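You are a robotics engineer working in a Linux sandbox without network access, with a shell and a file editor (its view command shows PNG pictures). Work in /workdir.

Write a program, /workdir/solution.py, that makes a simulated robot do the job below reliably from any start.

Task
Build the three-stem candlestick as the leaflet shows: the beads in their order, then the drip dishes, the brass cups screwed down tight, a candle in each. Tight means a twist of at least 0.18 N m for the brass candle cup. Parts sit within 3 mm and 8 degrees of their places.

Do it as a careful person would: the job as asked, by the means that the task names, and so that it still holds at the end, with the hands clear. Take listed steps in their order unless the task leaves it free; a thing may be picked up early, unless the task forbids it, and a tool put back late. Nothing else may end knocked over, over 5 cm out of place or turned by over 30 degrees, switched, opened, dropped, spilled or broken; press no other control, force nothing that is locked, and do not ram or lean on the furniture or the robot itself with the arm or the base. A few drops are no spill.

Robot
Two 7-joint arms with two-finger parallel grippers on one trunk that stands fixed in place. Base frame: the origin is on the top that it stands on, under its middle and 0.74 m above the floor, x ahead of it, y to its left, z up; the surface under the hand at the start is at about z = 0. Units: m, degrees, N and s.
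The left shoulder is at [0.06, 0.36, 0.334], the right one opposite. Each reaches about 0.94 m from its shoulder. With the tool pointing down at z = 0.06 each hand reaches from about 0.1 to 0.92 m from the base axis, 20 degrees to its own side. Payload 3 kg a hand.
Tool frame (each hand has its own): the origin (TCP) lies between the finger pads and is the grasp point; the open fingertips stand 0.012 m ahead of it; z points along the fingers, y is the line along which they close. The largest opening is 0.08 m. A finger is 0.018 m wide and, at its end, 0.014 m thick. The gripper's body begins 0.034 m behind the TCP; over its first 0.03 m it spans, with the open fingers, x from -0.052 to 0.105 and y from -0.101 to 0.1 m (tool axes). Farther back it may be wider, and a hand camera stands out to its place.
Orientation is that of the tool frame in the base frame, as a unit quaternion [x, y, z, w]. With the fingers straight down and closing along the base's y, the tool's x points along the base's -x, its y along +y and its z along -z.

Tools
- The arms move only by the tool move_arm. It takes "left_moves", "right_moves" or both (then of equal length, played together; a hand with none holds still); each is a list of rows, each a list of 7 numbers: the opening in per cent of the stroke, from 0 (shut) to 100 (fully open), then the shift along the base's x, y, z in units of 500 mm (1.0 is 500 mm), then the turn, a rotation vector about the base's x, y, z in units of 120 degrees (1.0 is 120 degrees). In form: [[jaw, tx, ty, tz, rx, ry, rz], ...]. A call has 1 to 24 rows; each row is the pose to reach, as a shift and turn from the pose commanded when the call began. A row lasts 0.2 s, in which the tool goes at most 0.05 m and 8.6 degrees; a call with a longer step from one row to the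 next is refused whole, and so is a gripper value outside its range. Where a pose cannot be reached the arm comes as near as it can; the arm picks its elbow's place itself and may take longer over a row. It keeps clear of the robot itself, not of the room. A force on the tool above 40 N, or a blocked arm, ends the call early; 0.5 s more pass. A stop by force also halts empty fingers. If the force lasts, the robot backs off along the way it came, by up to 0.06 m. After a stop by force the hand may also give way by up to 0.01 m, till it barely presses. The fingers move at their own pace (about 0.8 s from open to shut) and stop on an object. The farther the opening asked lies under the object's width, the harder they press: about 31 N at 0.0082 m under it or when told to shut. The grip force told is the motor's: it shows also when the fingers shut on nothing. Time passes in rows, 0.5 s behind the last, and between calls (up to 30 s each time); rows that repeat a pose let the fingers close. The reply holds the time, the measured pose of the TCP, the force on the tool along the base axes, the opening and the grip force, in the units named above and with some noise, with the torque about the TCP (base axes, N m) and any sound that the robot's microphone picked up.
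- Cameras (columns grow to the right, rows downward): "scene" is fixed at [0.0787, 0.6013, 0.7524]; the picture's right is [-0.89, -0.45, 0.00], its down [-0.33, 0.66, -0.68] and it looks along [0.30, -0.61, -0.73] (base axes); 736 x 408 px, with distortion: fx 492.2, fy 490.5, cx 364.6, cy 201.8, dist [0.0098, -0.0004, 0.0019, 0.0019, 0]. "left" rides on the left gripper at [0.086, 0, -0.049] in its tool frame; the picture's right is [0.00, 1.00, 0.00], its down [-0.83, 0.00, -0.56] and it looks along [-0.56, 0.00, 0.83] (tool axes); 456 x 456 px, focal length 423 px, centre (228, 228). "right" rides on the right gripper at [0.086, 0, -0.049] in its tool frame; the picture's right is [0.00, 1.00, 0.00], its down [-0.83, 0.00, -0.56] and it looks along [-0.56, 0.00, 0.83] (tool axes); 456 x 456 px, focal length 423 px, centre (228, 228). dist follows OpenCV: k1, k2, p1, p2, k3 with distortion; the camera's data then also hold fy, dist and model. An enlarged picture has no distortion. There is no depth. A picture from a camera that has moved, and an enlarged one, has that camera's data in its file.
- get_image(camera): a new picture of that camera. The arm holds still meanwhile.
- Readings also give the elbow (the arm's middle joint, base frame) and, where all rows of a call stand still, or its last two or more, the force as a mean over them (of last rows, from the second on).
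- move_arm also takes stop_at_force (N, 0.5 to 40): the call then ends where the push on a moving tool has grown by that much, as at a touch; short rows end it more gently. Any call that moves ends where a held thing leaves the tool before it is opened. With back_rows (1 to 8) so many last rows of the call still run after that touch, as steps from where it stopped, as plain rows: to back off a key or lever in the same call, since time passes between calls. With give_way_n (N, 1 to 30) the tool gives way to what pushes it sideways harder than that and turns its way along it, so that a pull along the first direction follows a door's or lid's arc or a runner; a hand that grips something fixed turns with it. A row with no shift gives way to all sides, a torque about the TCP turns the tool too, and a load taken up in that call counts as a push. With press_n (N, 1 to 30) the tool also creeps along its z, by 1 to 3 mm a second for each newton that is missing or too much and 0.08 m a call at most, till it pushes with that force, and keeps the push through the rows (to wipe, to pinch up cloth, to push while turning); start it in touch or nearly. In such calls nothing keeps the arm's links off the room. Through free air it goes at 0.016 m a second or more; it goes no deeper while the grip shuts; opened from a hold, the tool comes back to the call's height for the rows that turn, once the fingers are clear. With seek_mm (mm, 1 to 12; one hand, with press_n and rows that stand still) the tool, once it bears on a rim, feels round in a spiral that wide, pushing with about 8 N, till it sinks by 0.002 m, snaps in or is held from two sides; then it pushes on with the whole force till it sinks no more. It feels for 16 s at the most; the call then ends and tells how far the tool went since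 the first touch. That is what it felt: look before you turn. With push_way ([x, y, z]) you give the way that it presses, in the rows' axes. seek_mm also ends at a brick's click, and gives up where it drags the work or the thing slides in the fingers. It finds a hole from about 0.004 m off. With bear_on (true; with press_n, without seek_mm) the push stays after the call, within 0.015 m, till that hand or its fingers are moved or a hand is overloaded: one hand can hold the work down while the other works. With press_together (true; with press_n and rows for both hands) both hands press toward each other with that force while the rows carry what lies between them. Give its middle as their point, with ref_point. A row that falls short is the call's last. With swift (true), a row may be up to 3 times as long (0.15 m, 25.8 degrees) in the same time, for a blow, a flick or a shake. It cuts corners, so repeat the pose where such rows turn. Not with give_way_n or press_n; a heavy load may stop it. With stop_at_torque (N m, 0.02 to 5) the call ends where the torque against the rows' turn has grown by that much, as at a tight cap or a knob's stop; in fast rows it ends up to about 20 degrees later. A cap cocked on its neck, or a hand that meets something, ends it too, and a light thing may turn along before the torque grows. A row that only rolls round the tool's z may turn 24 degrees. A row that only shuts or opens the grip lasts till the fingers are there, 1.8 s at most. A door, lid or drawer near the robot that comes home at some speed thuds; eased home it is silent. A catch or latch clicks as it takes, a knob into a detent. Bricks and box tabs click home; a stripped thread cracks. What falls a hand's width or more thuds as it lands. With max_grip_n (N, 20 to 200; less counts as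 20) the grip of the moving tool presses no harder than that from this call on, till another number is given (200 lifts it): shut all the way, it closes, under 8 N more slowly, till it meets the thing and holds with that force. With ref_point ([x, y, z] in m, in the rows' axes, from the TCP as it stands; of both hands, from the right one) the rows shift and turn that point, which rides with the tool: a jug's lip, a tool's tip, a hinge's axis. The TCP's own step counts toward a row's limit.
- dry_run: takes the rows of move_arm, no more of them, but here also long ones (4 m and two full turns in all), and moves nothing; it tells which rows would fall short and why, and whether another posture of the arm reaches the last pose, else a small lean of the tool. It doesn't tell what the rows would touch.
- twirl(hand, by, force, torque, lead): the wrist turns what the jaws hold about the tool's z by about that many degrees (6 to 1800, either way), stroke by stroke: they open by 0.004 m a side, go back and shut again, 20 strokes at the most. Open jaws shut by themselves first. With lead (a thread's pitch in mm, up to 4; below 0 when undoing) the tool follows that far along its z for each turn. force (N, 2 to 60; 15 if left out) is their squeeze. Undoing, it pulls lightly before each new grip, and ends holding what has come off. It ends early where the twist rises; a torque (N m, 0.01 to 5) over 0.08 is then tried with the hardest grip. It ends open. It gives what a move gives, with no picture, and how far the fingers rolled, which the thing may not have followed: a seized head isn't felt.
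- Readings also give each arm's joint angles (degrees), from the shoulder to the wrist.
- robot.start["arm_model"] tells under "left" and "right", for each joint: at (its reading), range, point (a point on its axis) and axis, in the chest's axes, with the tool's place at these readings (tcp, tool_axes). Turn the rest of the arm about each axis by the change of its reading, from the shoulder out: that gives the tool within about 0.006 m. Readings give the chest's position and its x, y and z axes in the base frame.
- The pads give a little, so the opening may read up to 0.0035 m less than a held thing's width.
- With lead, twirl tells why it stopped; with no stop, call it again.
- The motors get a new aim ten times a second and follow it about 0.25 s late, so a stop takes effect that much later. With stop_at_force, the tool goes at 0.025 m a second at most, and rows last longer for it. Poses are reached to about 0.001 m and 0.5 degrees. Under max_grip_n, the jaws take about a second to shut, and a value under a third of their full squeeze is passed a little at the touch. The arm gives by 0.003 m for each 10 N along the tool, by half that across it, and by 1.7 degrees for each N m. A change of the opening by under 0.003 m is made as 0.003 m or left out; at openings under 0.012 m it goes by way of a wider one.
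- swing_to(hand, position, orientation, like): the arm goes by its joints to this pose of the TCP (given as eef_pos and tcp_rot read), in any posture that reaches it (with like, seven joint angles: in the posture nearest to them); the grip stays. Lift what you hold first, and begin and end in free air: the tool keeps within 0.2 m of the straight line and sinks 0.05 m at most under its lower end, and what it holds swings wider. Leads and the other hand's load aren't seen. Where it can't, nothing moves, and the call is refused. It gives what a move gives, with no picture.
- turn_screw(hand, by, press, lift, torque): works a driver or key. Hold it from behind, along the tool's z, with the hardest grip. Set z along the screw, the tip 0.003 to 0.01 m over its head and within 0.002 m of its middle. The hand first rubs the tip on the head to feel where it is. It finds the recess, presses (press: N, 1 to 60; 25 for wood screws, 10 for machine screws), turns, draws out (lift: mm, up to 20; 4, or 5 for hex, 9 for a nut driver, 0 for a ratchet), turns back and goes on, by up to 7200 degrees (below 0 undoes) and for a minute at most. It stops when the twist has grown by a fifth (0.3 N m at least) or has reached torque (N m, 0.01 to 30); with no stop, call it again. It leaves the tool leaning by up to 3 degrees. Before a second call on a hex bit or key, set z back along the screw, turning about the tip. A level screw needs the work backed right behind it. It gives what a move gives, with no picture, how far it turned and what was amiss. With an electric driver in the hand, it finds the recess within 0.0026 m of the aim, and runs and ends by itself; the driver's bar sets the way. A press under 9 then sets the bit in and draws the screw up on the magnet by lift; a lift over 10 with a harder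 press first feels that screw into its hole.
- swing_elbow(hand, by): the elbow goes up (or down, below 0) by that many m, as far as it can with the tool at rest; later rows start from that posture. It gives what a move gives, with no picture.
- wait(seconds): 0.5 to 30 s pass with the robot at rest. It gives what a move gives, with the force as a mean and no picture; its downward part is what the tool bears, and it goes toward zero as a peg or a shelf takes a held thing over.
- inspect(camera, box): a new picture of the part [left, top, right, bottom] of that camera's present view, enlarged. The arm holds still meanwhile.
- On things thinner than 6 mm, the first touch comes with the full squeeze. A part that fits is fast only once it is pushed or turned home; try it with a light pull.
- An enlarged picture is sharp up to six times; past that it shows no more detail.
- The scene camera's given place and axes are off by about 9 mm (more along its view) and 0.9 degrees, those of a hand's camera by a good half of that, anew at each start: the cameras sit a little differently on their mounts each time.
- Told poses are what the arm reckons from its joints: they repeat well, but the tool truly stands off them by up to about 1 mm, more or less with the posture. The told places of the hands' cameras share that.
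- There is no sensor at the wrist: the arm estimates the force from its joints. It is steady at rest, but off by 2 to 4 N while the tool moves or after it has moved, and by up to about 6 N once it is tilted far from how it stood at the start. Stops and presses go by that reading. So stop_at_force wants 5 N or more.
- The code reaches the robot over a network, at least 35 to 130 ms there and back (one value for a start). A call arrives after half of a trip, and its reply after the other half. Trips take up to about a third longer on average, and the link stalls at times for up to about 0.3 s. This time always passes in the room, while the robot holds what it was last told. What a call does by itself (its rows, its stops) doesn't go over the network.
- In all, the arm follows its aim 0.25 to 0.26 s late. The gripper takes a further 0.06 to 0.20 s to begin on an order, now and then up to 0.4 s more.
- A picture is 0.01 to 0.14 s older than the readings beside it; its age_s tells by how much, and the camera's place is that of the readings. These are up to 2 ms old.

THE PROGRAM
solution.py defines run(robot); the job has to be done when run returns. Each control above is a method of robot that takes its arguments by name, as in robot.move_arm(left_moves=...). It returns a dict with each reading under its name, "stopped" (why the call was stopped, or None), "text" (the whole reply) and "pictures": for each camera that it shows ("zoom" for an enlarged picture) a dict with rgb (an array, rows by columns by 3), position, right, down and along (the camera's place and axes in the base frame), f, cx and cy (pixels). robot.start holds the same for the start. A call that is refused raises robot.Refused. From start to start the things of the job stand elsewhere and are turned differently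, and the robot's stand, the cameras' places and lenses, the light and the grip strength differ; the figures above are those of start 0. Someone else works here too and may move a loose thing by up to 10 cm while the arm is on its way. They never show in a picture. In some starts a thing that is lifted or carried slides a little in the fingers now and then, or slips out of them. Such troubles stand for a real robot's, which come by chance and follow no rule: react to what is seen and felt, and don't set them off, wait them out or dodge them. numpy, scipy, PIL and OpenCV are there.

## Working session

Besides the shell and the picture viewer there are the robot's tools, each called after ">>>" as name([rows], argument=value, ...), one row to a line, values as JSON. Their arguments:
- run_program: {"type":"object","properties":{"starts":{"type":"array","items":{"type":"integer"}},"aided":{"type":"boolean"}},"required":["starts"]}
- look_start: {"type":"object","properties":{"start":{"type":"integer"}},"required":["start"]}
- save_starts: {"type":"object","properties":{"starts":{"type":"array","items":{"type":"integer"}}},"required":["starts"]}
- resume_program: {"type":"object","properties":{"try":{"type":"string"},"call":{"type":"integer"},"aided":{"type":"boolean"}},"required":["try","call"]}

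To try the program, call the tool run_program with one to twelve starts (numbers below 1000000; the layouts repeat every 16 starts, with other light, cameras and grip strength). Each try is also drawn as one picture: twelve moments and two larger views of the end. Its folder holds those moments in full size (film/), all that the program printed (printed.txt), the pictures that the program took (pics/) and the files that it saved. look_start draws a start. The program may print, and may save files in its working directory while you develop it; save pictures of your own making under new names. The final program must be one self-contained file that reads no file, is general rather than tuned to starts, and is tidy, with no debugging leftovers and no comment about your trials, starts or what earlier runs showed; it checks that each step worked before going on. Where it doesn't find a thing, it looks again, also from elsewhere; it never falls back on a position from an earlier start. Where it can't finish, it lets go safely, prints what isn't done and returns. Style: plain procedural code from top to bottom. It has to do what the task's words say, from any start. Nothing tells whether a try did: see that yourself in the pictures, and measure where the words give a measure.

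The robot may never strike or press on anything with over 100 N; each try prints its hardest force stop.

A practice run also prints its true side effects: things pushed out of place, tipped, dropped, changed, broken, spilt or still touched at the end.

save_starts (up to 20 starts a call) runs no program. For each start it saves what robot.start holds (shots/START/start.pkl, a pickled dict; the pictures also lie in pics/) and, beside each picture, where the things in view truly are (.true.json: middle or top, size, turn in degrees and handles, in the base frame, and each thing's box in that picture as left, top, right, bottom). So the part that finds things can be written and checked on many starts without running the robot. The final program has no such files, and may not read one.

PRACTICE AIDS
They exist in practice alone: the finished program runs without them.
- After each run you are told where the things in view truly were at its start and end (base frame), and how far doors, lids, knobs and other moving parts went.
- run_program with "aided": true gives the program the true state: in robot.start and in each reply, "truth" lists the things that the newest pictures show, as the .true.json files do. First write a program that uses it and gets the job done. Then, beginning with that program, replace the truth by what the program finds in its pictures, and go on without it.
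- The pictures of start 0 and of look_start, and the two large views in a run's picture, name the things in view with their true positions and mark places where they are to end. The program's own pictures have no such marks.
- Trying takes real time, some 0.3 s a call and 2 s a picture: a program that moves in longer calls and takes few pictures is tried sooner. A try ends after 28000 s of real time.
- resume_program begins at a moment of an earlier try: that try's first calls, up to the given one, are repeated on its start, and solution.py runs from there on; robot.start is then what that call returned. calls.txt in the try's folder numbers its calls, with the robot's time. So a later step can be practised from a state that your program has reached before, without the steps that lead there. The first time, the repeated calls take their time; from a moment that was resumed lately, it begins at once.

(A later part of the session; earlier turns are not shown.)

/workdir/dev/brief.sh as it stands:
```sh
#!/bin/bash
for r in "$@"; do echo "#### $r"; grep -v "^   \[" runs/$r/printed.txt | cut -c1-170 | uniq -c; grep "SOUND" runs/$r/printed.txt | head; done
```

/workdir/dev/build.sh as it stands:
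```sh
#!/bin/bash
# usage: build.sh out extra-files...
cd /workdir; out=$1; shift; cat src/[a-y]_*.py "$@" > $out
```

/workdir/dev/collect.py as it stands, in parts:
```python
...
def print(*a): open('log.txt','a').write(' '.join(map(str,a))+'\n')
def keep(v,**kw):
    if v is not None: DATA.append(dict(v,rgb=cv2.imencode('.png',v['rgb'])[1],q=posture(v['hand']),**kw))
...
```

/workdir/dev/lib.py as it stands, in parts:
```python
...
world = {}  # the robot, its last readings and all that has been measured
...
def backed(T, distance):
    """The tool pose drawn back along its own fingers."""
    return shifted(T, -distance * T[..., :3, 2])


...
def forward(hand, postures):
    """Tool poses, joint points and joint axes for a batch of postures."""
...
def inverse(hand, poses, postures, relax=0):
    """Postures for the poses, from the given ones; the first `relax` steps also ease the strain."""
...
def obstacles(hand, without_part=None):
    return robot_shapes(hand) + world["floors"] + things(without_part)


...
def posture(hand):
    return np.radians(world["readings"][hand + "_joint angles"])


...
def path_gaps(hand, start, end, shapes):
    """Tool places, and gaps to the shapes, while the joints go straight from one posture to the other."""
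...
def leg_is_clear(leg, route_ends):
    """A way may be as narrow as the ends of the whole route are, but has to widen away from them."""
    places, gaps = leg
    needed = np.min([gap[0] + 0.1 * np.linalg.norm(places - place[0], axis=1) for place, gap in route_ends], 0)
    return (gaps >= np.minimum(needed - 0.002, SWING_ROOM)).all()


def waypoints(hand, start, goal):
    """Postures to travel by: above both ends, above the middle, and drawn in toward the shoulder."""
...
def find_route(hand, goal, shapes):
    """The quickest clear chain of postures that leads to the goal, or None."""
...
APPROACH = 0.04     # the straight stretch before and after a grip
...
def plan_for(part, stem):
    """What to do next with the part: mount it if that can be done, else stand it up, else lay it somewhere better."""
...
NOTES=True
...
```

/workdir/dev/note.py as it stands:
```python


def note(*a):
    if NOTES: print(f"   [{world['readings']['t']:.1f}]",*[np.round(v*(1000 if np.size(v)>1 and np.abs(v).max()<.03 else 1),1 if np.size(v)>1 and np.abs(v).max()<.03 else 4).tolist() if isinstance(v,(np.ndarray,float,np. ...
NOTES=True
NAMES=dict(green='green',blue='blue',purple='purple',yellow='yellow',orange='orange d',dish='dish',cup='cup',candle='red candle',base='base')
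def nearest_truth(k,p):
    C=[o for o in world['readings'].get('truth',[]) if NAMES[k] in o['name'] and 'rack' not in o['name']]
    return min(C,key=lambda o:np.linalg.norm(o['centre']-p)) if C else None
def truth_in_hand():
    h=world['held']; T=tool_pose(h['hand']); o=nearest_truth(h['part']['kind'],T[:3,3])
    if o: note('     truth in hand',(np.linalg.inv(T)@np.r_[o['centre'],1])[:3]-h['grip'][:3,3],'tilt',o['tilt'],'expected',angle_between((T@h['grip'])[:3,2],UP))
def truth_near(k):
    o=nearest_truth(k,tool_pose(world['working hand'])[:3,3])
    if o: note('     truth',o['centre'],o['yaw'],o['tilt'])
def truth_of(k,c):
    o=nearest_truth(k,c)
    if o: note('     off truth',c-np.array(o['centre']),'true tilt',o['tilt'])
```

View /workdir/start0/pics/000_scene.png

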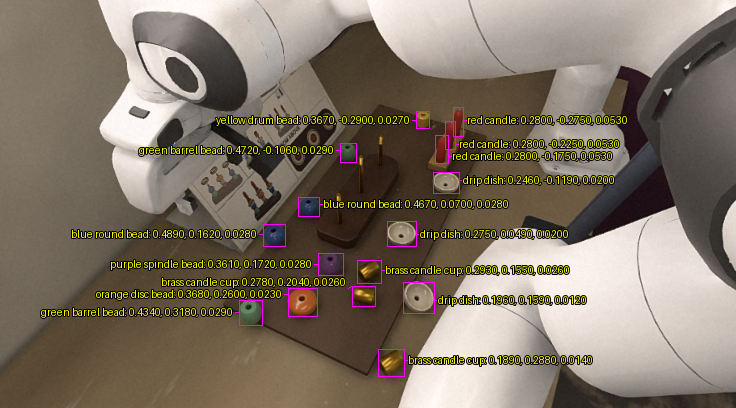

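```bash
cd /workdir && cat dev/t9.py dev/t15.py dev/p2.py dev/fake.py dev/stub.py; ls view; ls shots/0 shots/0/pics
```

```text
# offline planning test on studied parts
from data import *
import time,sys
exec(open('dev/lib.py').read()); NOTES=False
np.set_printoptions(precision=2,suppress=True,linewidth=200)
cal=pickle.load(open('dev/cal.pkl','rb')); F=pickle.load(open('dev/fits.pkl','rb'))
S=pickle.load(open('shots/0/start.pkl','rb'))
world.update({'readings':dict(S),'arms':{h:read_arm(S,h) for h in HANDS},'working hand':'left','floors':[box(pose((0,0,-.5)),(3,3,.5))],'rack':[]})
for h in HANDS: world['readings'][h+'_joint angles']=PARKED
for f in RUNS:
    D=load(f); b=D['base']; world['mount error']=cal[D['name']]; world['stand']=pose(b); world['stacks']=[[],[],[]]
    measure_room([e for e in D['data'] if e['tag']=='survey' and e['hand']=='left'])
    P=world['parts']=[dict(kind=o['kind'],centre=o['c'],axis=o['a'] if o['tilt'] else UP,sure=True) for o in F if o['run']==D['name']]
    for p in P:
        if p['kind']=='cup' and p['centre'][0]<.05: p.update(centre=np.array([.044,.248,.014]),axis=np.array([0,1.,0]),sure=False)
    for p in P: settle(p)
    world['rack']=[cylinder(p['centre']*(1,1,0),UP,RACK_REACH,RACK_TOP) for p in P if p['kind']=='candle']
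    print(D['name'],b); line=''
    for name,stem in JOB:
        C=sorted([p for p in world['parts'] if p['kind']==name],key=lambda p:np.linalg.norm(p['centre']-on_stem(stem,0)))
        if C:
            p=C[0]
            for k in range(4):
                t=time.time(); pl=plan_for(p,stem); t=time.time()-t
                if pl is None: print('   NO PLAN',name,p['centre'],p['axis']); break
                world['working hand']=pl['hand']
                if 'stem' in pl: line+=f" {name[:3]}:{pl['hand'][0]}{round(slant_of(pl['grip'])) or ''}/{pl['cost']:.1f}"; break
                g=pl['goals'][0][1]@pl['grip']
                print('  ',name,p['centre'],p['axis'],pl['hand'],round(slant_of(pl['grip'])),round(pl['cost'],1),'pick',round(pl['picks'][0][0],1),'->',g[:3,3],g[:3,2],round(t,1),'s')
                p.update(centre=g[:3,3],axis=g[:3,2],sure=True)
                if g[2,2]>.9: p.update(axis=UP,centre=g[:3,3]*(1,1,0)+UP*(floor_at(g[:3,3])+KINDS[name]['height']/2))
            forget(p)
        world['stacks'][stem].append(name)
    print('  ',line)
import pickle,re,numpy as np
exec(open('dev/lib.py').read()); NOTES=False; FAR_ENOUGH=.1
np.set_printoptions(precision=3,suppress=True,linewidth=200)
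S=pickle.load(open('shots/0/start.pkl','rb'))
world.update({'readings':dict(S),'arms':{h:read_arm(S,h) for h in HANDS}})
D=sum([pickle.load(open(f'runs/036_start{i}/keep.pkl','rb')) for i in (0,1)],[])
B=gripper_balls(.04)
rows=[]
for d in D:
    m=re.search(r'\(row (\d+): ([^;]*);',d['text']); h=d['hand']
    world['readings'][OTHER[h]+'_joint angles']=np.degrees(d['other'])
    RS=robot_shapes(h)
    d['why']=m and m.group(2); d['i']=int(m.group(1))-2 if m else 22
    T=d['P'][max(d['i'],0)]
    g=[tool_clearance(T[None],[b],RS)[0] for b in B]
    cam=(T@CAMERA_MOUNT)[:3,3]
    rows.append((str(d['why'])[19:30],h,d['centre'],d['i'],T[:3,3],round(angle_between(T[:3,2],-UP)),np.array(g),cam))
if __name__=='__main__':
  for r in sorted(rows,key=lambda r:r[:3]):
    if r[0]: print(*r)
  for h in HANDS:
    for c in ((.06,.36),(.06,-.36),(0,0)):
        G=np.array([r[6] for r in rows if r[1]==h and r[2]==c and not r[0]]); print(h,c,len(G),len(G) and G.min(0))
def run(robot):
    import pickle,re,time
    world.update({"robot": robot, "readings": robot.start, "held": None, "stand": None, "parts": [], "stacks": [[], [], []],
                  "floors": [box(pose((0, 0, -0.5)), (3, 3, 0.5))], "rack": [],
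                  "arms": {hand: read_arm(robot.start, hand) for hand in HANDS}, "working hand": "left",
                  "opening": dict.fromkeys(HANDS, FULL_OPENING), "mount error": dict.fromkeys(HANDS, np.eye(4))})
    world["room"] = room_about(pose((0.35, 0, 0)), pose((0.5, 0, 0)), 0.3) + [box(pose((0.4, 0, 0)), (0.1, 0.35, 0.14))]
    rng=np.random.default_rng(int(robot.start['right_eef_pos'][1]*1e4)%1000); out=[]
    for h in HANDS:
        take_turn(h); set_jaws(h,.04)
        RS=robot_shapes(h); B=gripper_balls(.04)
        for centre,n in (((.06,.36),45),((.06,-.36),20),((0,0),15)):
            done=0; t0=time.time()
            while done<n and time.time()-t0<150:
                a=rng.uniform(-2.0,2.0) if centre[1] else rng.uniform(-1.4,1.4)
                if centre[1]>0: a=rng.uniform(-2.0,.7)
                if centre[1]<0: a=rng.uniform(-.3,1.8)
                d=np.array([np.cos(a),np.sin(a),0])
                R=tool_rotation(rng.uniform(0,360),rng.choice([0,0,rng.uniform(-35,55)]))
                z=rng.uniform(.012,.03) if rng.random()<.7 else rng.uniform(.03,.2)
                P=np.array([pose(np.array([*centre,z])+d*r,R) for r in np.arange(.36,.05,-.003)])
                if tool_clearance(P[:1],B,world['floors'])[0]<0: continue
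                g=tool_clearance(P,B[:3],RS)
                i=np.argmax(g<.045)
                if i==0 or i+23>len(P): continue
                P=P[i:i+23]; H=raised(P[0],.06)
                if tool_clearance(np.array([H,P[0]]),B,obstacles(h)).min()<.015: continue
                q,c=postures_for(h,[H[None],P[:1],P[8:9]],obstacles(h))
                if not c[0]<3: continue
                try:
                    if not travel(h,q[0]): continue
                except Setback as e: print(e); continue
                if np.abs(posture(h)-q[0]).max()>.6:
                    try: swing(h,q[0])
                    except robot.Refused as e: print('refused',e)
                r=robot.dry_run(**rows_through(h,np.concatenate([H[None],P])))
                out.append(dict(hand=h,P=P,text=r['text'],q=posture(h),other=posture(OTHER[h]),centre=centre)); done+=1
                print(h,centre,r['text'][r['text'].find('('):][:110],flush=True)
                pickle.dump(out,open('keep.pkl','wb'))
import pickle,json
class Fake:
    class Refused(Exception): pass
    def __init__(s,i):
        s.start=pickle.load(open(f'/workdir/shots/{i}/start.pkl','rb'))
        s.start['truth']=json.load(open(f'/workdir/shots/{i}/pics/000_scene.true.json'))['things']
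def kind_of(n):
    for k in ('cup','dish','green','blue','purple','yellow','orange d'):
        if k in n: return k.split()[0]
    return 'candle' if n=='red candle' else None
def stand_shapes():
    b=world['base']
    return [box(pose(b+(0,0,.027)),(.045,.13,.015))]+[capsule(b+(0,y,0),b+(0,y,z-.004),.006) for y,z in((-.09,.122),(0,.14),(.09,.122))]
def setup(robot,things=None):
    s=robot.start
    world.update(robot=robot,readings=s,arms={h:read_arm(s,h) for h in HANDS},opening={h:.08 for h in HANDS},held=None)
    T=things or s['truth']
    world['parts']=[dict(kind=kind_of(o['name']),centre=np.array(o['centre']),axis=UP.copy(),tilt=o['tilt']) for o in T if kind_of(o['name'])]
    c=np.mean([p['centre'] for p in world['parts'] if p['kind']=='candle'],0)
    b=world['base']=np.array([c[0]+.105,c[1]+.225,0])
    world['room']=[box(pose((0,0,-.5)),(3,3,.5)),box(pose(b+(-.03,0,0)),(.15,.32,.012)),box(pose(b+(.86,0,0)),(.5,3,3)),box(pose(b+(.74,0,1.25)),(.5,3,.5)),box(pose(b+(0,-1.19,0)),(3,.5,3)),
       box(pose(b+(.135,0,0),turn((0,1,0),30))@pose((.05,0,.155)),(.05,.24,.155)),box(pose(b+(-.105,-.225,.02)),(.02,.075,.008))]
a.png
b.png
c.png
keep.png
m.png
m2.png
sc0.png
sc1.png
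sc2.png
sc3.png
t5.txt
shots/0:
pics
start.pkl

shots/0/pics:
000_left.json
000_left.png
000_left.true.json
000_right.json
000_right.png
000_right.true.json
000_scene.json
000_scene.png
000_scene.true.json
```

```bash
cd /workdir && dev/build.sh dev/lib.py dev/note.py; dev/brief.sh 033_start5 033_start0 033_start3 033_start2; grep -n "== \|plan " runs/033_start5/printed.txt | tail -32; tail -30 runs/033_start5/moves.txt | cut -c1-200
```

```text
#### 033_start5
      1 strokes: 6
      1 strokes: 4
      1 stopped: the twist at the wrist rose to the torque asked for
      1 cup for stem 1: the cup part does not sit on its stem as it should
      1 strokes: 6
      1 strokes: 5
      1 stopped: the twist at the wrist rose to the torque asked for
      9 cup for stem 2: the left arm found no way
      1 not done: cup on stem 2
      1 not done: candle on stem 1
      1 not done: candle on stem 3
      1 not done: candle on stem 2
#### 033_start0
      1 orange for stem 2: stopped while lifting a part: stopped in row 4 (left hand): the held thing left the tool; the commanded pose is now the measured one
      1 strokes: 6
      1 strokes: 4
      1 stopped: the twist at the wrist rose to the torque asked for
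      1 strokes: 6
      1 strokes: 5
      1 stopped: the twist at the wrist rose to the torque asked for
      9 cup for stem 2: no cup part is to be found within reach
      1 not done: cup on stem 2
      1 not done: candle on stem 1
      1 not done: candle on stem 3
      1 not done: candle on stem 2
#### 033_start3
      1 dish for stem 2: the fingers did not close on the dish part as they should
      4 dish for stem 2: the stand is not to be seen
      1 dish for stem 2: the left arm found no way
      3 dish for stem 2: the stand is not to be seen
      1 not done: dish on stem 2
      1 not done: cup on stem 1
      1 not done: cup on stem 3
      1 not done: cup on stem 2
      1 not done: candle on stem 1
      1 not done: candle on stem 3
      1 not done: candle on stem 2
#### 033_start2
      1 strokes: 6
      1 strokes: 5
      1 stopped: the twist at the wrist rose to the torque asked for
      1 strokes: 6
      1 strokes: 4
      1 stopped: the twist at the wrist rose to the torque asked for
      1 strokes: 6
      1 strokes: 5
      1 stopped: the twist at the wrist rose to the torque asked for
333:   [941.7] == advance cup 2 call 614
341:   [960.7] plan cup [0.4134, 0.1896, 0.029] [0.0, 0.0, 1.0] right 0.0 2.0153 2
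363:   [1121.8] == advance cup 1 call 661
364:   [1121.8] plan cup [0.1888, 0.3407, 0.0134] [-0.9273, -0.3742, 0.0] right -120.0 1.5783 None
372:   [1153.6] == advance cup 1 call 677
380:   [1163.8] plan cup [0.3525, 0.1705, 0.0254] [-0.9399, -0.3414, -0.0] right 105.0 1.2397 None
388:   [1192.3] == advance cup 1 call 704
396:   [1201.6] plan cup [0.2527, 0.1102, 0.0254] [-1.0, -0.0068, -0.0] left -42.0 2.0253 None
398:   [1214.0] == recover cup 1 call 716
424:   [1267.6] == advance cup 1 call 757
425:   [1267.6] plan cup [0.2527, 0.1102, 0.0254] [-1.0, -0.0068, -0.0] left -42.0 1.3253 None
427:   [1274.4] == recover cup 1 call 758
480:   [1352.9] == advance cup 1 call 823
481:   [1352.9] plan cup [0.2527, 0.1102, 0.0254] [-1.0, -0.0068, -0.0] left -42.0 1.3253 None
483:   [1374.0] == recover cup 1 call 824
540:   [1462.7] == advance cup 1 call 891
541:   [1462.7] plan cup [0.2527, 0.1102, 0.0254] [-1.0, -0.0068, -0.0] left -42.0 1.3253 None
543:   [1486.5] == recover cup 1 call 892
600:   [1575.8] == advance cup 1 call 959
601:   [1575.8] plan cup [0.2527, 0.1102, 0.0254] [-1.0, -0.0068, -0.0] left -42.0 1.3253 None
603:   [1600.0] == recover cup 1 call 960
659:   [1690.7] == advance cup 1 call 1027
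660:   [1690.7] plan cup [0.2527, 0.1102, 0.0254] [-1.0, -0.0068, -0.0] left -42.0 1.3253 None
662:   [1712.1] == recover cup 1 call 1028
718:   [1795.2] == advance cup 1 call 1094
719:   [1795.2] plan cup [0.2527, 0.1102, 0.0254] [-1.0, -0.0068, -0.0] left -42.0 1.3253 None
721:   [1815.0] == recover cup 1 call 1095
777:   [1893.5] == advance cup 1 call 1161
778:   [1893.5] plan cup [0.2527, 0.1102, 0.0254] [-1.0, -0.0068, -0.0] left -42.0 1.3253 None
780:   [1912.3] == recover cup 1 call 1162
833:   [1993.9] == advance cup 1 call 1228
834:   [1993.9] plan cup [0.2527, 0.1102, 0.0254] [-1.0, -0.0068, -0.0] left -42.0 1.3253 None
1146 1874.2 move_arm left [0.091, 0.1145, 0.4412] [43.9, -44.1, 12.8, 140.2, 27.7, 111.9, 35.3] 0.0385 [-2.4, -0.4, 0.9] None
1149 1877.5 move_arm left [0.2165, 0.0284, 0.4481] [36.1, -38.1, 21.6, 134.4, 13.2, 82.1, 37.6] 0.0385 [-0.5, -0.6, 0.0] None
1150 1879.2 swing_to left [0.094, -0.1303, 0.441] [64.2, -8.7, 8.5, 114.6, 33.5, 86.1, 66.8] 0.0385 [-1.8, 0.5, 0.3] None
1153 1882.1 swing_to left [0.3138, -0.1, 0.4416] [42.3, 6.1, 8.7, 95.4, 25.3, 100.3, 50.5] 0.0385 [-1.5, -1.6, 1.5] None
1156 1888.7 swing_to left [0.5084, -0.3448, 0.4408] [63.4, 44.9, -3.4, 45.7, -21.7, 64.4, -133.3] 0.0385 [-1.9, 0.1, -0.2] None
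1159 1892.4 move_arm left [0.2775, -0.442, 0.4414] [69.0, 37.0, 11.7, 61.2, -21.1, 50.9, -155.0] 0.0385 [-1.7, 0.7, -0.3] None
1162 1912.3 move_arm left [0.2781, -0.4418, 0.4414] [68.9, 37.0, 11.8, 61.2, -21.0, 50.9, -155.0] 0.0385 [-1.6, 0.8, 0.2] None
1164 1918.1 move_arm left [0.2679, -0.0649, 0.2358] [58.2, -5.1, 5.7, 140.2, 0.9, 44.5, -104.8] 0.0385 [-2.3, -1.7, -1.2] None
1165 1919.8 swing_to left [0.3317, -0.0508, 0.4615] [50.3, -21.9, 13.5, 128.8, -29.3, 59.8, -104.4] 0.0385 [1.9, -0.4, -2.4] None
1173 1924.9 swing_to left [0.3998, -0.0314, 0.2746] [44.8, -1.1, 4.3, 128.8, 0.0, 52.4, -91.1] 0.0385 [0.2, 0.1, 0.1] None
1177 1929.5 swing_to left [0.4236, -0.0922, 0.2617] [40.6, 18.1, 10.8, 102.9, -0.5, 73.9, -168.3] 0.0385 [-0.8, 0.1, 0.5] None
1181 1936.5 swing_to left [0.3517, -0.0311, 0.2745] [45.1, -6.1, 8.0, 134.7, 1.3, 51.5, 12.1] 0.0385 [-0.4, -1.4, -0.9] None
1185 1941.3 swing_to left [0.3516, -0.0715, 0.2735] [42.9, -0.6, 13.1, 128.4, 0.1, 52.4, 96.0] 0.0385 [-1.9, 0.8, -0.9] None
1189 1944.9 swing_to left [0.4135, 0.0279, 0.4411] [31.8, -8.5, -1.3, 114.3, 31.8, 87.4, 65.1] 0.0385 [-1.8, -0.1, -0.1] None
1192 1948.4 swing_to left [0.434, -0.2318, 0.4415] [42.5, 26.9, 8.6, 70.1, 30.1, 84.2, 86.8] 0.0385 [-1.7, -0.6, 1.9] None
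1195 1951.6 swing_to left [0.1936, -0.1699, 0.4419] [53.2, 4.7, 12.0, 98.3, 29.5, 92.3, 62.2] 0.0385 [-1.9, 0.9, 1.2] None
1198 1955.2 swing_to left [0.1914, 0.1556, 0.4412] [37.5, -37.4, 4.9, 136.1, 15.7, 112.9, 22.7] 0.0385 [-3.0, -1.7, 0.3] None
1201 1959.2 swing_to left [0.4431, 0.26, 0.4411] [10.1, -7.1, 0.9, 108.8, 6.4, 111.8, 11.4] 0.0385 [0.2, 0.5, 1.3] None
1204 1963.0 swing_to left [0.344, 0.5001, 0.441] [-16.1, -22.3, -2.1, 124.2, -11.4, 110.5, -18.6] 0.0385 [-1.4, -1.1, 0.8] None
1207 1966.2 swing_to left [0.5724, 0.3418, 0.4417] [7.9, 4.7, 4.7, 96.8, -25.1, 101.8, -47.5] 0.0385 [-1.3, 0.0, -1.3] None
1210 1969.5 swing_to left [0.2912, 0.0613, 0.4412] [45.8, -10.0, 7.9, 111.7, -2.9, 112.0, -6.9] 0.0385 [1.1, 0.0, 0.8] None
1213 1973.0 move_arm left [0.0909, 0.1152, 0.4414] [44.0, -44.1, 12.7, 140.1, 27.6, 112.1, 35.0] 0.0385 [-1.2, -2.2, -0.8] None
1216 1976.4 move_arm left [0.2171, 0.0283, 0.4483] [36.1, -38.2, 21.6, 134.5, 13.1, 81.9, 37.3] 0.0385 [-0.8, 0.0, 0.5] None
1217 1978.0 swing_to left [0.0941, -0.1301, 0.4409] [63.6, -8.5, 9.1, 114.3, 33.6, 86.6, 66.6] 0.0385 [-0.9, -0.2, 0.9] None
1220 1981.7 swing_to left [0.3128, -0.0998, 0.4415] [51.0, 5.8, -0.5, 95.8, 26.3, 100.3, 50.4] 0.0385 [-1.6, -0.7, -0.9] None
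1223 1989.1 swing_to left [0.5085, -0.3445, 0.4411] [63.7, 45.2, -4.0, 45.1, -21.2, 64.8, -133.6] 0.0385 [-0.9, -1.1, -1.1] None
1226 1992.8 move_arm left [0.279, -0.4421, 0.4408] [69.1, 37.1, 11.4, 60.9, -20.4, 51.0, -155.2] 0.0385 [-2.0, 0.8, 2.1] None
1229 2012.6 move_arm left [0.2783, -0.4421, 0.4413] [69.0, 37.0, 11.4, 61.1, -20.3, 51.0, -155.1] 0.0385 [-1.1, 0.6, 1.0] None
1231 2020.2 move_arm left [0.554, 0.0816, 0.4952] [45.4, -6.9, -12.7, 105.8, -10.2, 69.1, -59.2] 0.0385 [1.2, 0.1, -0.7] None
1232 2024.1 move_arm left [0.427, 0.3603, 0.4473] [23.3, -37.2, -17.8, 135.0, -10.8, 80.9, 10.8] 0.0385 [-0.1, 0.2, 0.8] None
```

```bash
cd /workdir && cat > dev/off.py <<'EOF'
# offline: restore a dumped world
import pickle,ast,re,time,numpy as np
exec(open('/workdir/dev/lib.py').read()); NOTES=False
np.set_printoptions(precision=3,suppress=True,linewidth=200)
def dumps(run):
    f=open(f'/workdir/runs/{run}/worlds.pkl','rb'); out=[]
    try:
        while True: out.append(pickle.load(f))
    except EOFError: return out
def load(run,call_no):
    n,tag,w=[d for d in dumps(run) if d[0]<=call_no][-1]
    world.clear(); world.update(w); R={'t':0}
    for l in open(f'/workdir/runs/{run}/moves.txt'):
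        m=re.match(r'(\d+) \S+ \S+ (\w+) (\[.*?\]) (\[.*?\]) (\S+)',l)
        if int(m.group(1))<=call_no:
            h=m.group(2); R[h+'_joint angles']=ast.literal_eval(m.group(4)); R[h+'_grip_width']=float(m.group(5))
            T=forward(h,np.radians(R[h+'_joint angles']))[0][0]; R[h+'_eef_pos']=ast.literal_eval(m.group(3)); R[h+'_tcp_rot']=Rotation.from_matrix(T[:3,:3]).as_quat()
    world['readings']=R
    return tag
EOF
cat > dev/t17.py <<'EOF'
exec(open('dev/off.py').read())
print(load('033_start5',757))
p=[p for p in world['parts'] if p['kind']=='cup'][0]; print(p)
pl=plan_for(p,1); h=pl['hand']; world['readings'][h+'_grip_width']=.039
S=obstacles(h)
for c,T,q in pl['picks']:
    near,ok=inverse(h,backed(T,APPROACH)[None],[q]); print(round(c,2),T[:3,3],T[:3,2],np.degrees(q).round(),ok, path_gaps(h,near[0],near[0],S)[1][0], find_route(h,near[0],S) is not None)
    nodes=waypoints(h,posture(h),near[0]); ends=[path_gaps(h,x,x,S) for x in nodes[:2]]
    if c==pl['picks'][0][0]:
      for n in nodes:
        g=path_gaps(h,n,near[0],S); print('   ',np.degrees(n).round(),g[0][0],g[1][0].round(3),g[1].min().round(3),leg_is_clear(g,ends),leg_is_clear(path_gaps(h,nodes[0],n,S),ends))
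EOF
python3 dev/t17.py
```

```text
('advance', 'cup', 1)
{'kind': 'cup', 'centre': array([0.253, 0.11 , 0.025]), 'axis': array([-1.   , -0.007, -0.   ]), 'score': np.float64(0.7647541149565049), 'sure': np.True_, 'tried': ['right']}
1.05 [0.243 0.11  0.028] [ 0.743  0.005 -0.669] [ 71.   9.   5. 166. -99.  48.  -7.] [ True] 0.01718866582529551 False
    [ 16. -20.  16. 123. -20.  99. -48.] [0.408 0.217 0.442] 0.03 -0.006 False True
    [ 71.   9.   5. 166. -99.  48.  -7.] [0.214 0.11  0.055] 0.017 0.017 True False
    [ 16. -20.  17. 119. -20. 103. -50.] [0.408 0.217 0.472] 0.03 -0.007 False True
    [ 44.  -9.  11. 144. -58.  75. -32.] [0.411 0.127 0.287] 0.03 -0.007 False True
    [ 71.   0.   6. 169. -94.  46. -14.] [0.214 0.11  0.085] 0.017 0.017 False False
    [ 16. -19.  17. 112. -21. 109. -52.] [0.408 0.217 0.512] 0.03 -0.008 False True
    [ 44. -13.  11. 142. -56.  78. -37.] [0.411 0.127 0.327] 0.03 -0.008 False True
    [ 16. -17.  17. 101. -22. 117. -55.] [0.408 0.217 0.572] 0.03 -0.01 False True
    [ 44. -18.  12. 139. -54.  83. -44.] [0.411 0.127 0.387] 0.03 -0.01 False True
    [ 15. -10.  20.  81. -27. 130. -60.] [0.408 0.217 0.662] 0.03 -0.014 False True
    [ 43. -22.  12. 131. -52.  89. -54.] [0.411 0.127 0.477] 0.03 -0.013 False True
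    [ 33. -35.   0. 135.   0.  80. -48.] [0.368 0.16  0.448] 0.03 -0.005 False True
    [ 33. -25.   0. 155.   0.  50. -48.] [0.376 0.155 0.265] 0.03 0.001 False True
    [ 33.  -5.   0. 140.   0.  45. -48.] [0.456 0.103 0.236] 0.03 -0.007 False True
    [ 55. -35.   0. 135.   0.  80. -28.] [0.272 0.061 0.448] 0.03 -0.016 False True
    [ 55. -25.   0. 155.   0.  50. -28.] [0.278 0.053 0.265] 0.03 -0.01 False True
    [ 55.  -5.   0. 140.   0.  45. -28.] [ 0.334 -0.025  0.236] 0.03 -0.016 False True
    [ 76. -35.   0. 135.   0.  80.  -7.] [0.148 0.004 0.448] -0.004 -0.034 False False
    [ 76. -25.   0. 155.   0.  50.  -7.] [ 0.15  -0.005  0.265] -0.0 -0.033 False False
    [ 76.  -5.   0. 140.   0.  45.  -7.] [ 0.173 -0.099  0.236] 0.03 -0.038 False True
```

```bash
cd /workdir && python3 - <<'EOF'
import pickle,collections,re
D=sum([pickle.load(open(f'runs/036_start{i}/keep.pkl','rb')) for i in (0,1)],[])
seen=set()
for d in D:
    k=re.sub(r'[\d.]+','#',d['text'])[:150]
    if k not in seen: seen.add(k); print(repr(d['text'][:600])); print()
EOF
```

```text
'every row is in reach'

"left hand would fall short: row 17, 18, 19, 20, 21, 22, 23, 24 (row 17: the arm would meet the robot's body; short by 0.005 m and 0.0 degrees; no clear posture reaches the last pose from here; it does with the tool turned by [3.0, 18.0, -24.0] degrees about the base axes)"

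"left hand would fall short: row 18, 19, 20, 21, 22, 23, 24 (row 18: the arm would meet the robot's body; short by 0.005 m and 0.0 degrees; no clear posture reaches the last pose from here)"

"left hand would fall short: row 21, 22, 23, 24 (row 21: the arm would meet the robot's body; short by 0.005 m and 0.0 degrees; no clear posture reaches the last pose from here; it does with the tool turned by [-13.0, 11.0, 24.0] degrees about the base axes)"

"left hand would fall short: row 19, 20, 21, 22, 23, 24 (row 19: the arm would meet the robot's body; short by 0.005 m and 0.0 degrees; no clear posture reaches the last pose from here)"

"left hand would fall short: row 21, 22, 23, 24 (row 21: the arm would meet the robot's body; short by 0.003 m and 0.0 degrees; another posture of the arm reaches the last pose)"

"left hand would fall short: row 11, 12, 13, 14, 15, 16, 17, 18, 19, 20, 21, 22, 23, 24 (row 11: the arm would meet the robot's body; short by 0.005 m and 0.0 degrees; no clear posture reaches the last pose from here)"

'left hand would fall short: row 9, 10, 11, 12, 13, 14, 15, 16, 17, 18, 19, 20, 21, 22, 23, 24 (row 9: the arm would meet the other arm; short by 0.003 m and 0.0 degrees; no clear posture reaches the last pose from here; it does with the tool turned by [-4.0, 14.0, 0.0] degrees about the base axes)'

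'left hand would fall short: row 23, 24 (row 23: the arm would meet the other arm; short by 0.005 m and 0.0 degrees; no clear posture reaches the last pose from here; it does with the tool turned by [-14.0, 5.0, 0.0] degrees about the base axes)'

'left hand would fall short: row 21, 22, 23, 24 (row 21: the arm would meet the other arm; short by 0.006 m and 0.0 degrees; no clear posture reaches the last pose from here; it does with the tool turned by [-30.0, -1.0, 0.0] degrees about the base axes)'

"left hand would fall short: row 10, 11, 12, 13, 14, 15, 16, 17, 18, 19, 20, 21, 22, 23, 24 (row 10: the arm would meet the robot's body; short by 0.005 m and 0.0 degrees; no clear posture reaches the last pose from here)"

'left hand would fall short: row 24 (row 24: the arm would meet the other arm; short by 0.005 m and 0.0 degrees; no clear posture reaches the last pose from here; it does with the tool turned by [-14.0, 5.0, 0.0] degrees about the base axes)'

'left hand would fall short: row 10, 11, 12, 13, 14, 15, 16, 17, 18, 19, 20, 21, 22, 23, 24 (row 10: the arm would meet the other arm; short by 0.003 m and 0.0 degrees; no clear posture reaches the last pose from here)'

'left hand would fall short: row 20, 21, 22, 23, 24 (row 20: the arm would meet the other arm; short by 0.006 m and 0.0 degrees; no clear posture reaches the last pose from here; it does with the tool turned by [-30.0, 1.0, 0.0] degrees about the base axes)'

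'right hand would fall short: row 22, 23, 24 (row 22: the arm would meet the other arm; short by 0.004 m and 0.0 degrees; no clear posture reaches the last pose from here; it does with the tool turned by [-10.0, 11.0, 0.0] degrees about the base axes)'

'right hand would fall short: row 24 (row 24: the arm would meet the other arm; short by 0.006 m and 0.0 degrees; no clear posture reaches the last pose from here; it does with the tool turned by [14.0, -5.0, 0.0] degrees about the base axes)'

'right hand would fall short: row 23, 24 (row 23: the arm would meet the other arm; short by 0.004 m and 0.0 degrees; no clear posture reaches the last pose from here; it does with the tool turned by [8.0, 10.0, -8.0] degrees about the base axes)'

"right hand would fall short: row 18, 19, 20, 21, 22, 23, 24 (row 18: the arm would meet the robot's body; short by 0.003 m and 0.0 degrees; no clear posture reaches the last pose from here)"

'right hand would fall short: row 21, 22, 23, 24 (row 21: the arm would meet the other arm; short by 0.005 m and 0.0 degrees; no clear posture reaches the last pose from here; it does with the tool turned by [15.0, 3.0, 0.0] degrees about the base axes)'

'right hand would fall short: row 18, 19, 20, 21, 22, 23, 24 (row 18: the arm would meet the other arm; short by 0.005 m and 0.0 degrees; no clear posture reaches the last pose from here; it does with the tool turned by [10.0, 11.0, 0.0] degrees about the base axes)'

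"right hand would fall short: row 10, 11, 12, 13, 14, 15, 16, 17, 18, 19, 20, 21, 22, 23, 24 (row 10: the arm would meet the robot's body; short by 0.005 m and 0.0 degrees; no clear posture reaches the last pose from here)"

"right hand would fall short: row 9, 10, 11, 12, 13, 14, 15, 16, 17, 18, 19, 20, 21, 22, 23, 24 (row 9: the arm would meet the robot's body; short by 0.004 m and 0.0 degrees; no clear posture reaches the last pose from here)"

"right hand would fall short: row 11, 12, 13, 14, 15, 16, 17, 18, 19, 20, 21, 22, 23, 24 (row 11: the arm would meet the robot's body; short by 0.006 m and 0.0 degrees; no clear posture reaches the last pose from here)"

"right hand would fall short: row 14, 15, 16, 17, 18, 19, 20, 21, 22, 23, 24 (row 14: the arm would meet the robot's body; short by 0.006 m and 0.0 degrees; no clear posture reaches the last pose from here)"

"right hand would fall short: row 21, 22, 23, 24 (row 21: the arm would meet the robot's body; short by 0.003 m and 0.0 degrees; no clear posture reaches the last pose from here; it does with the tool turned by [-23.0, 9.0, -17.0] degrees about the base axes)"

"left hand would fall short: row 13, 14, 15, 16, 17, 18, 19, 20, 21, 22, 23, 24 (row 13: the arm would meet the robot's body; short by 0.006 m and 0.0 degrees; no clear posture reaches the last pose from here; it does with the tool turned by [-16.0, 26.0, 0.0] degrees about the base axes)"

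'left hand would fall short: row 17, 18, 19, 20, 21, 22, 23, 24 (row 17: joint 4 at its end (1 is at the shoulder); short by 0.004 m and 0.0 degrees; no clear posture reaches the last pose from here)'

'left hand would fall short: row 19, 20, 21, 22, 23, 24 (row 19: the arm would meet the other arm; short by 0.003 m and 0.0 degrees; no clear posture reaches the last pose from here; it does with the tool turned by [-9.0, 12.0, 0.0] degrees about the base axes)'

'left hand would fall short: row 22, 23, 24 (row 22: the arm would meet the other arm; short by 0.006 m and 0.0 degrees; no clear posture reaches the last pose from here; it does with the tool turned by [-9.0, 12.0, 0.0] degrees about the base axes)'

'left hand would fall short: row 17, 18, 19, 20, 21, 22, 23, 24 (row 17: the arm would meet the other arm; short by 0.005 m and 0.0 degrees; no clear posture reaches the last pose from here; it does with the tool turned by [-15.0, 1.0, 0.0] degrees about the base axes)'

'left hand would fall short: row 1, 2, 3, 4, 5, 6, 7, 8, 9, 10, 11, 12, 13, 14, 15, 16, 17, 18, 19, 20, 21, 22, 23, 24 (row 1: the arm would meet the other arm; short by 0.005 m and 3.0 degrees; no clear posture reaches the last pose from here)'

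'left hand would fall short: row 8, 9, 10, 11, 12, 13, 14, 15, 16, 17, 18, 19, 20, 21, 22, 23, 24 (row 8: the arm would meet the other arm; short by 0.006 m and 0.0 degrees; no clear posture reaches the last pose from here; it does with the tool turned by [-11.0, 28.0, 0.0] degrees about the base axes)'

"right hand would fall short: row 15, 16, 17, 18, 19, 20, 21, 22, 23, 24 (row 15: the arm would meet the robot's body; short by 0.005 m and 0.0 degrees; no clear posture reaches the last pose from here)"

'right hand would fall short: row 20, 21, 22, 23, 24 (row 20: the arm would meet the other arm; short by 0.005 m and 0.0 degrees; no clear posture reaches the last pose from here; it does with the tool turned by [-12.0, 9.0, 0.0] degrees about the base axes)'

"right hand would fall short: row 12, 13, 14, 15, 16, 17, 18, 19, 20, 21, 22, 23, 24 (row 12: the arm would meet the robot's body; short by 0.003 m and 0.0 degrees; no clear posture reaches the last pose from here)"

"right hand would fall short: row 20, 21, 22, 23, 24 (row 20: the arm would meet the robot's body; short by 0.006 m and 0.0 degrees; no clear posture reaches the last pose from here; it does with the tool turned by [-10.0, 8.0, 8.0] degrees about the base axes)"

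'right hand would fall short: row 24 (row 24: joint 4 at its end (1 is at the shoulder); short by 0.005 m and 0.0 degrees; another posture of the arm reaches the last pose)'

"right hand would fall short: row 17, 18, 19, 20, 21, 22, 23, 24 (row 17: the arm would meet the robot's body; short by 0.005 m and 0.0 degrees; no clear posture reaches the last pose from here)"

"right hand would fall short: row 22, 23, 24 (row 22: the arm would meet the robot's body; short by 0.005 m and 0.0 degrees; no clear posture reaches the last pose from here; it does with the tool turned by [-7.0, 5.0, 12.0] degrees about the base axes)"
```

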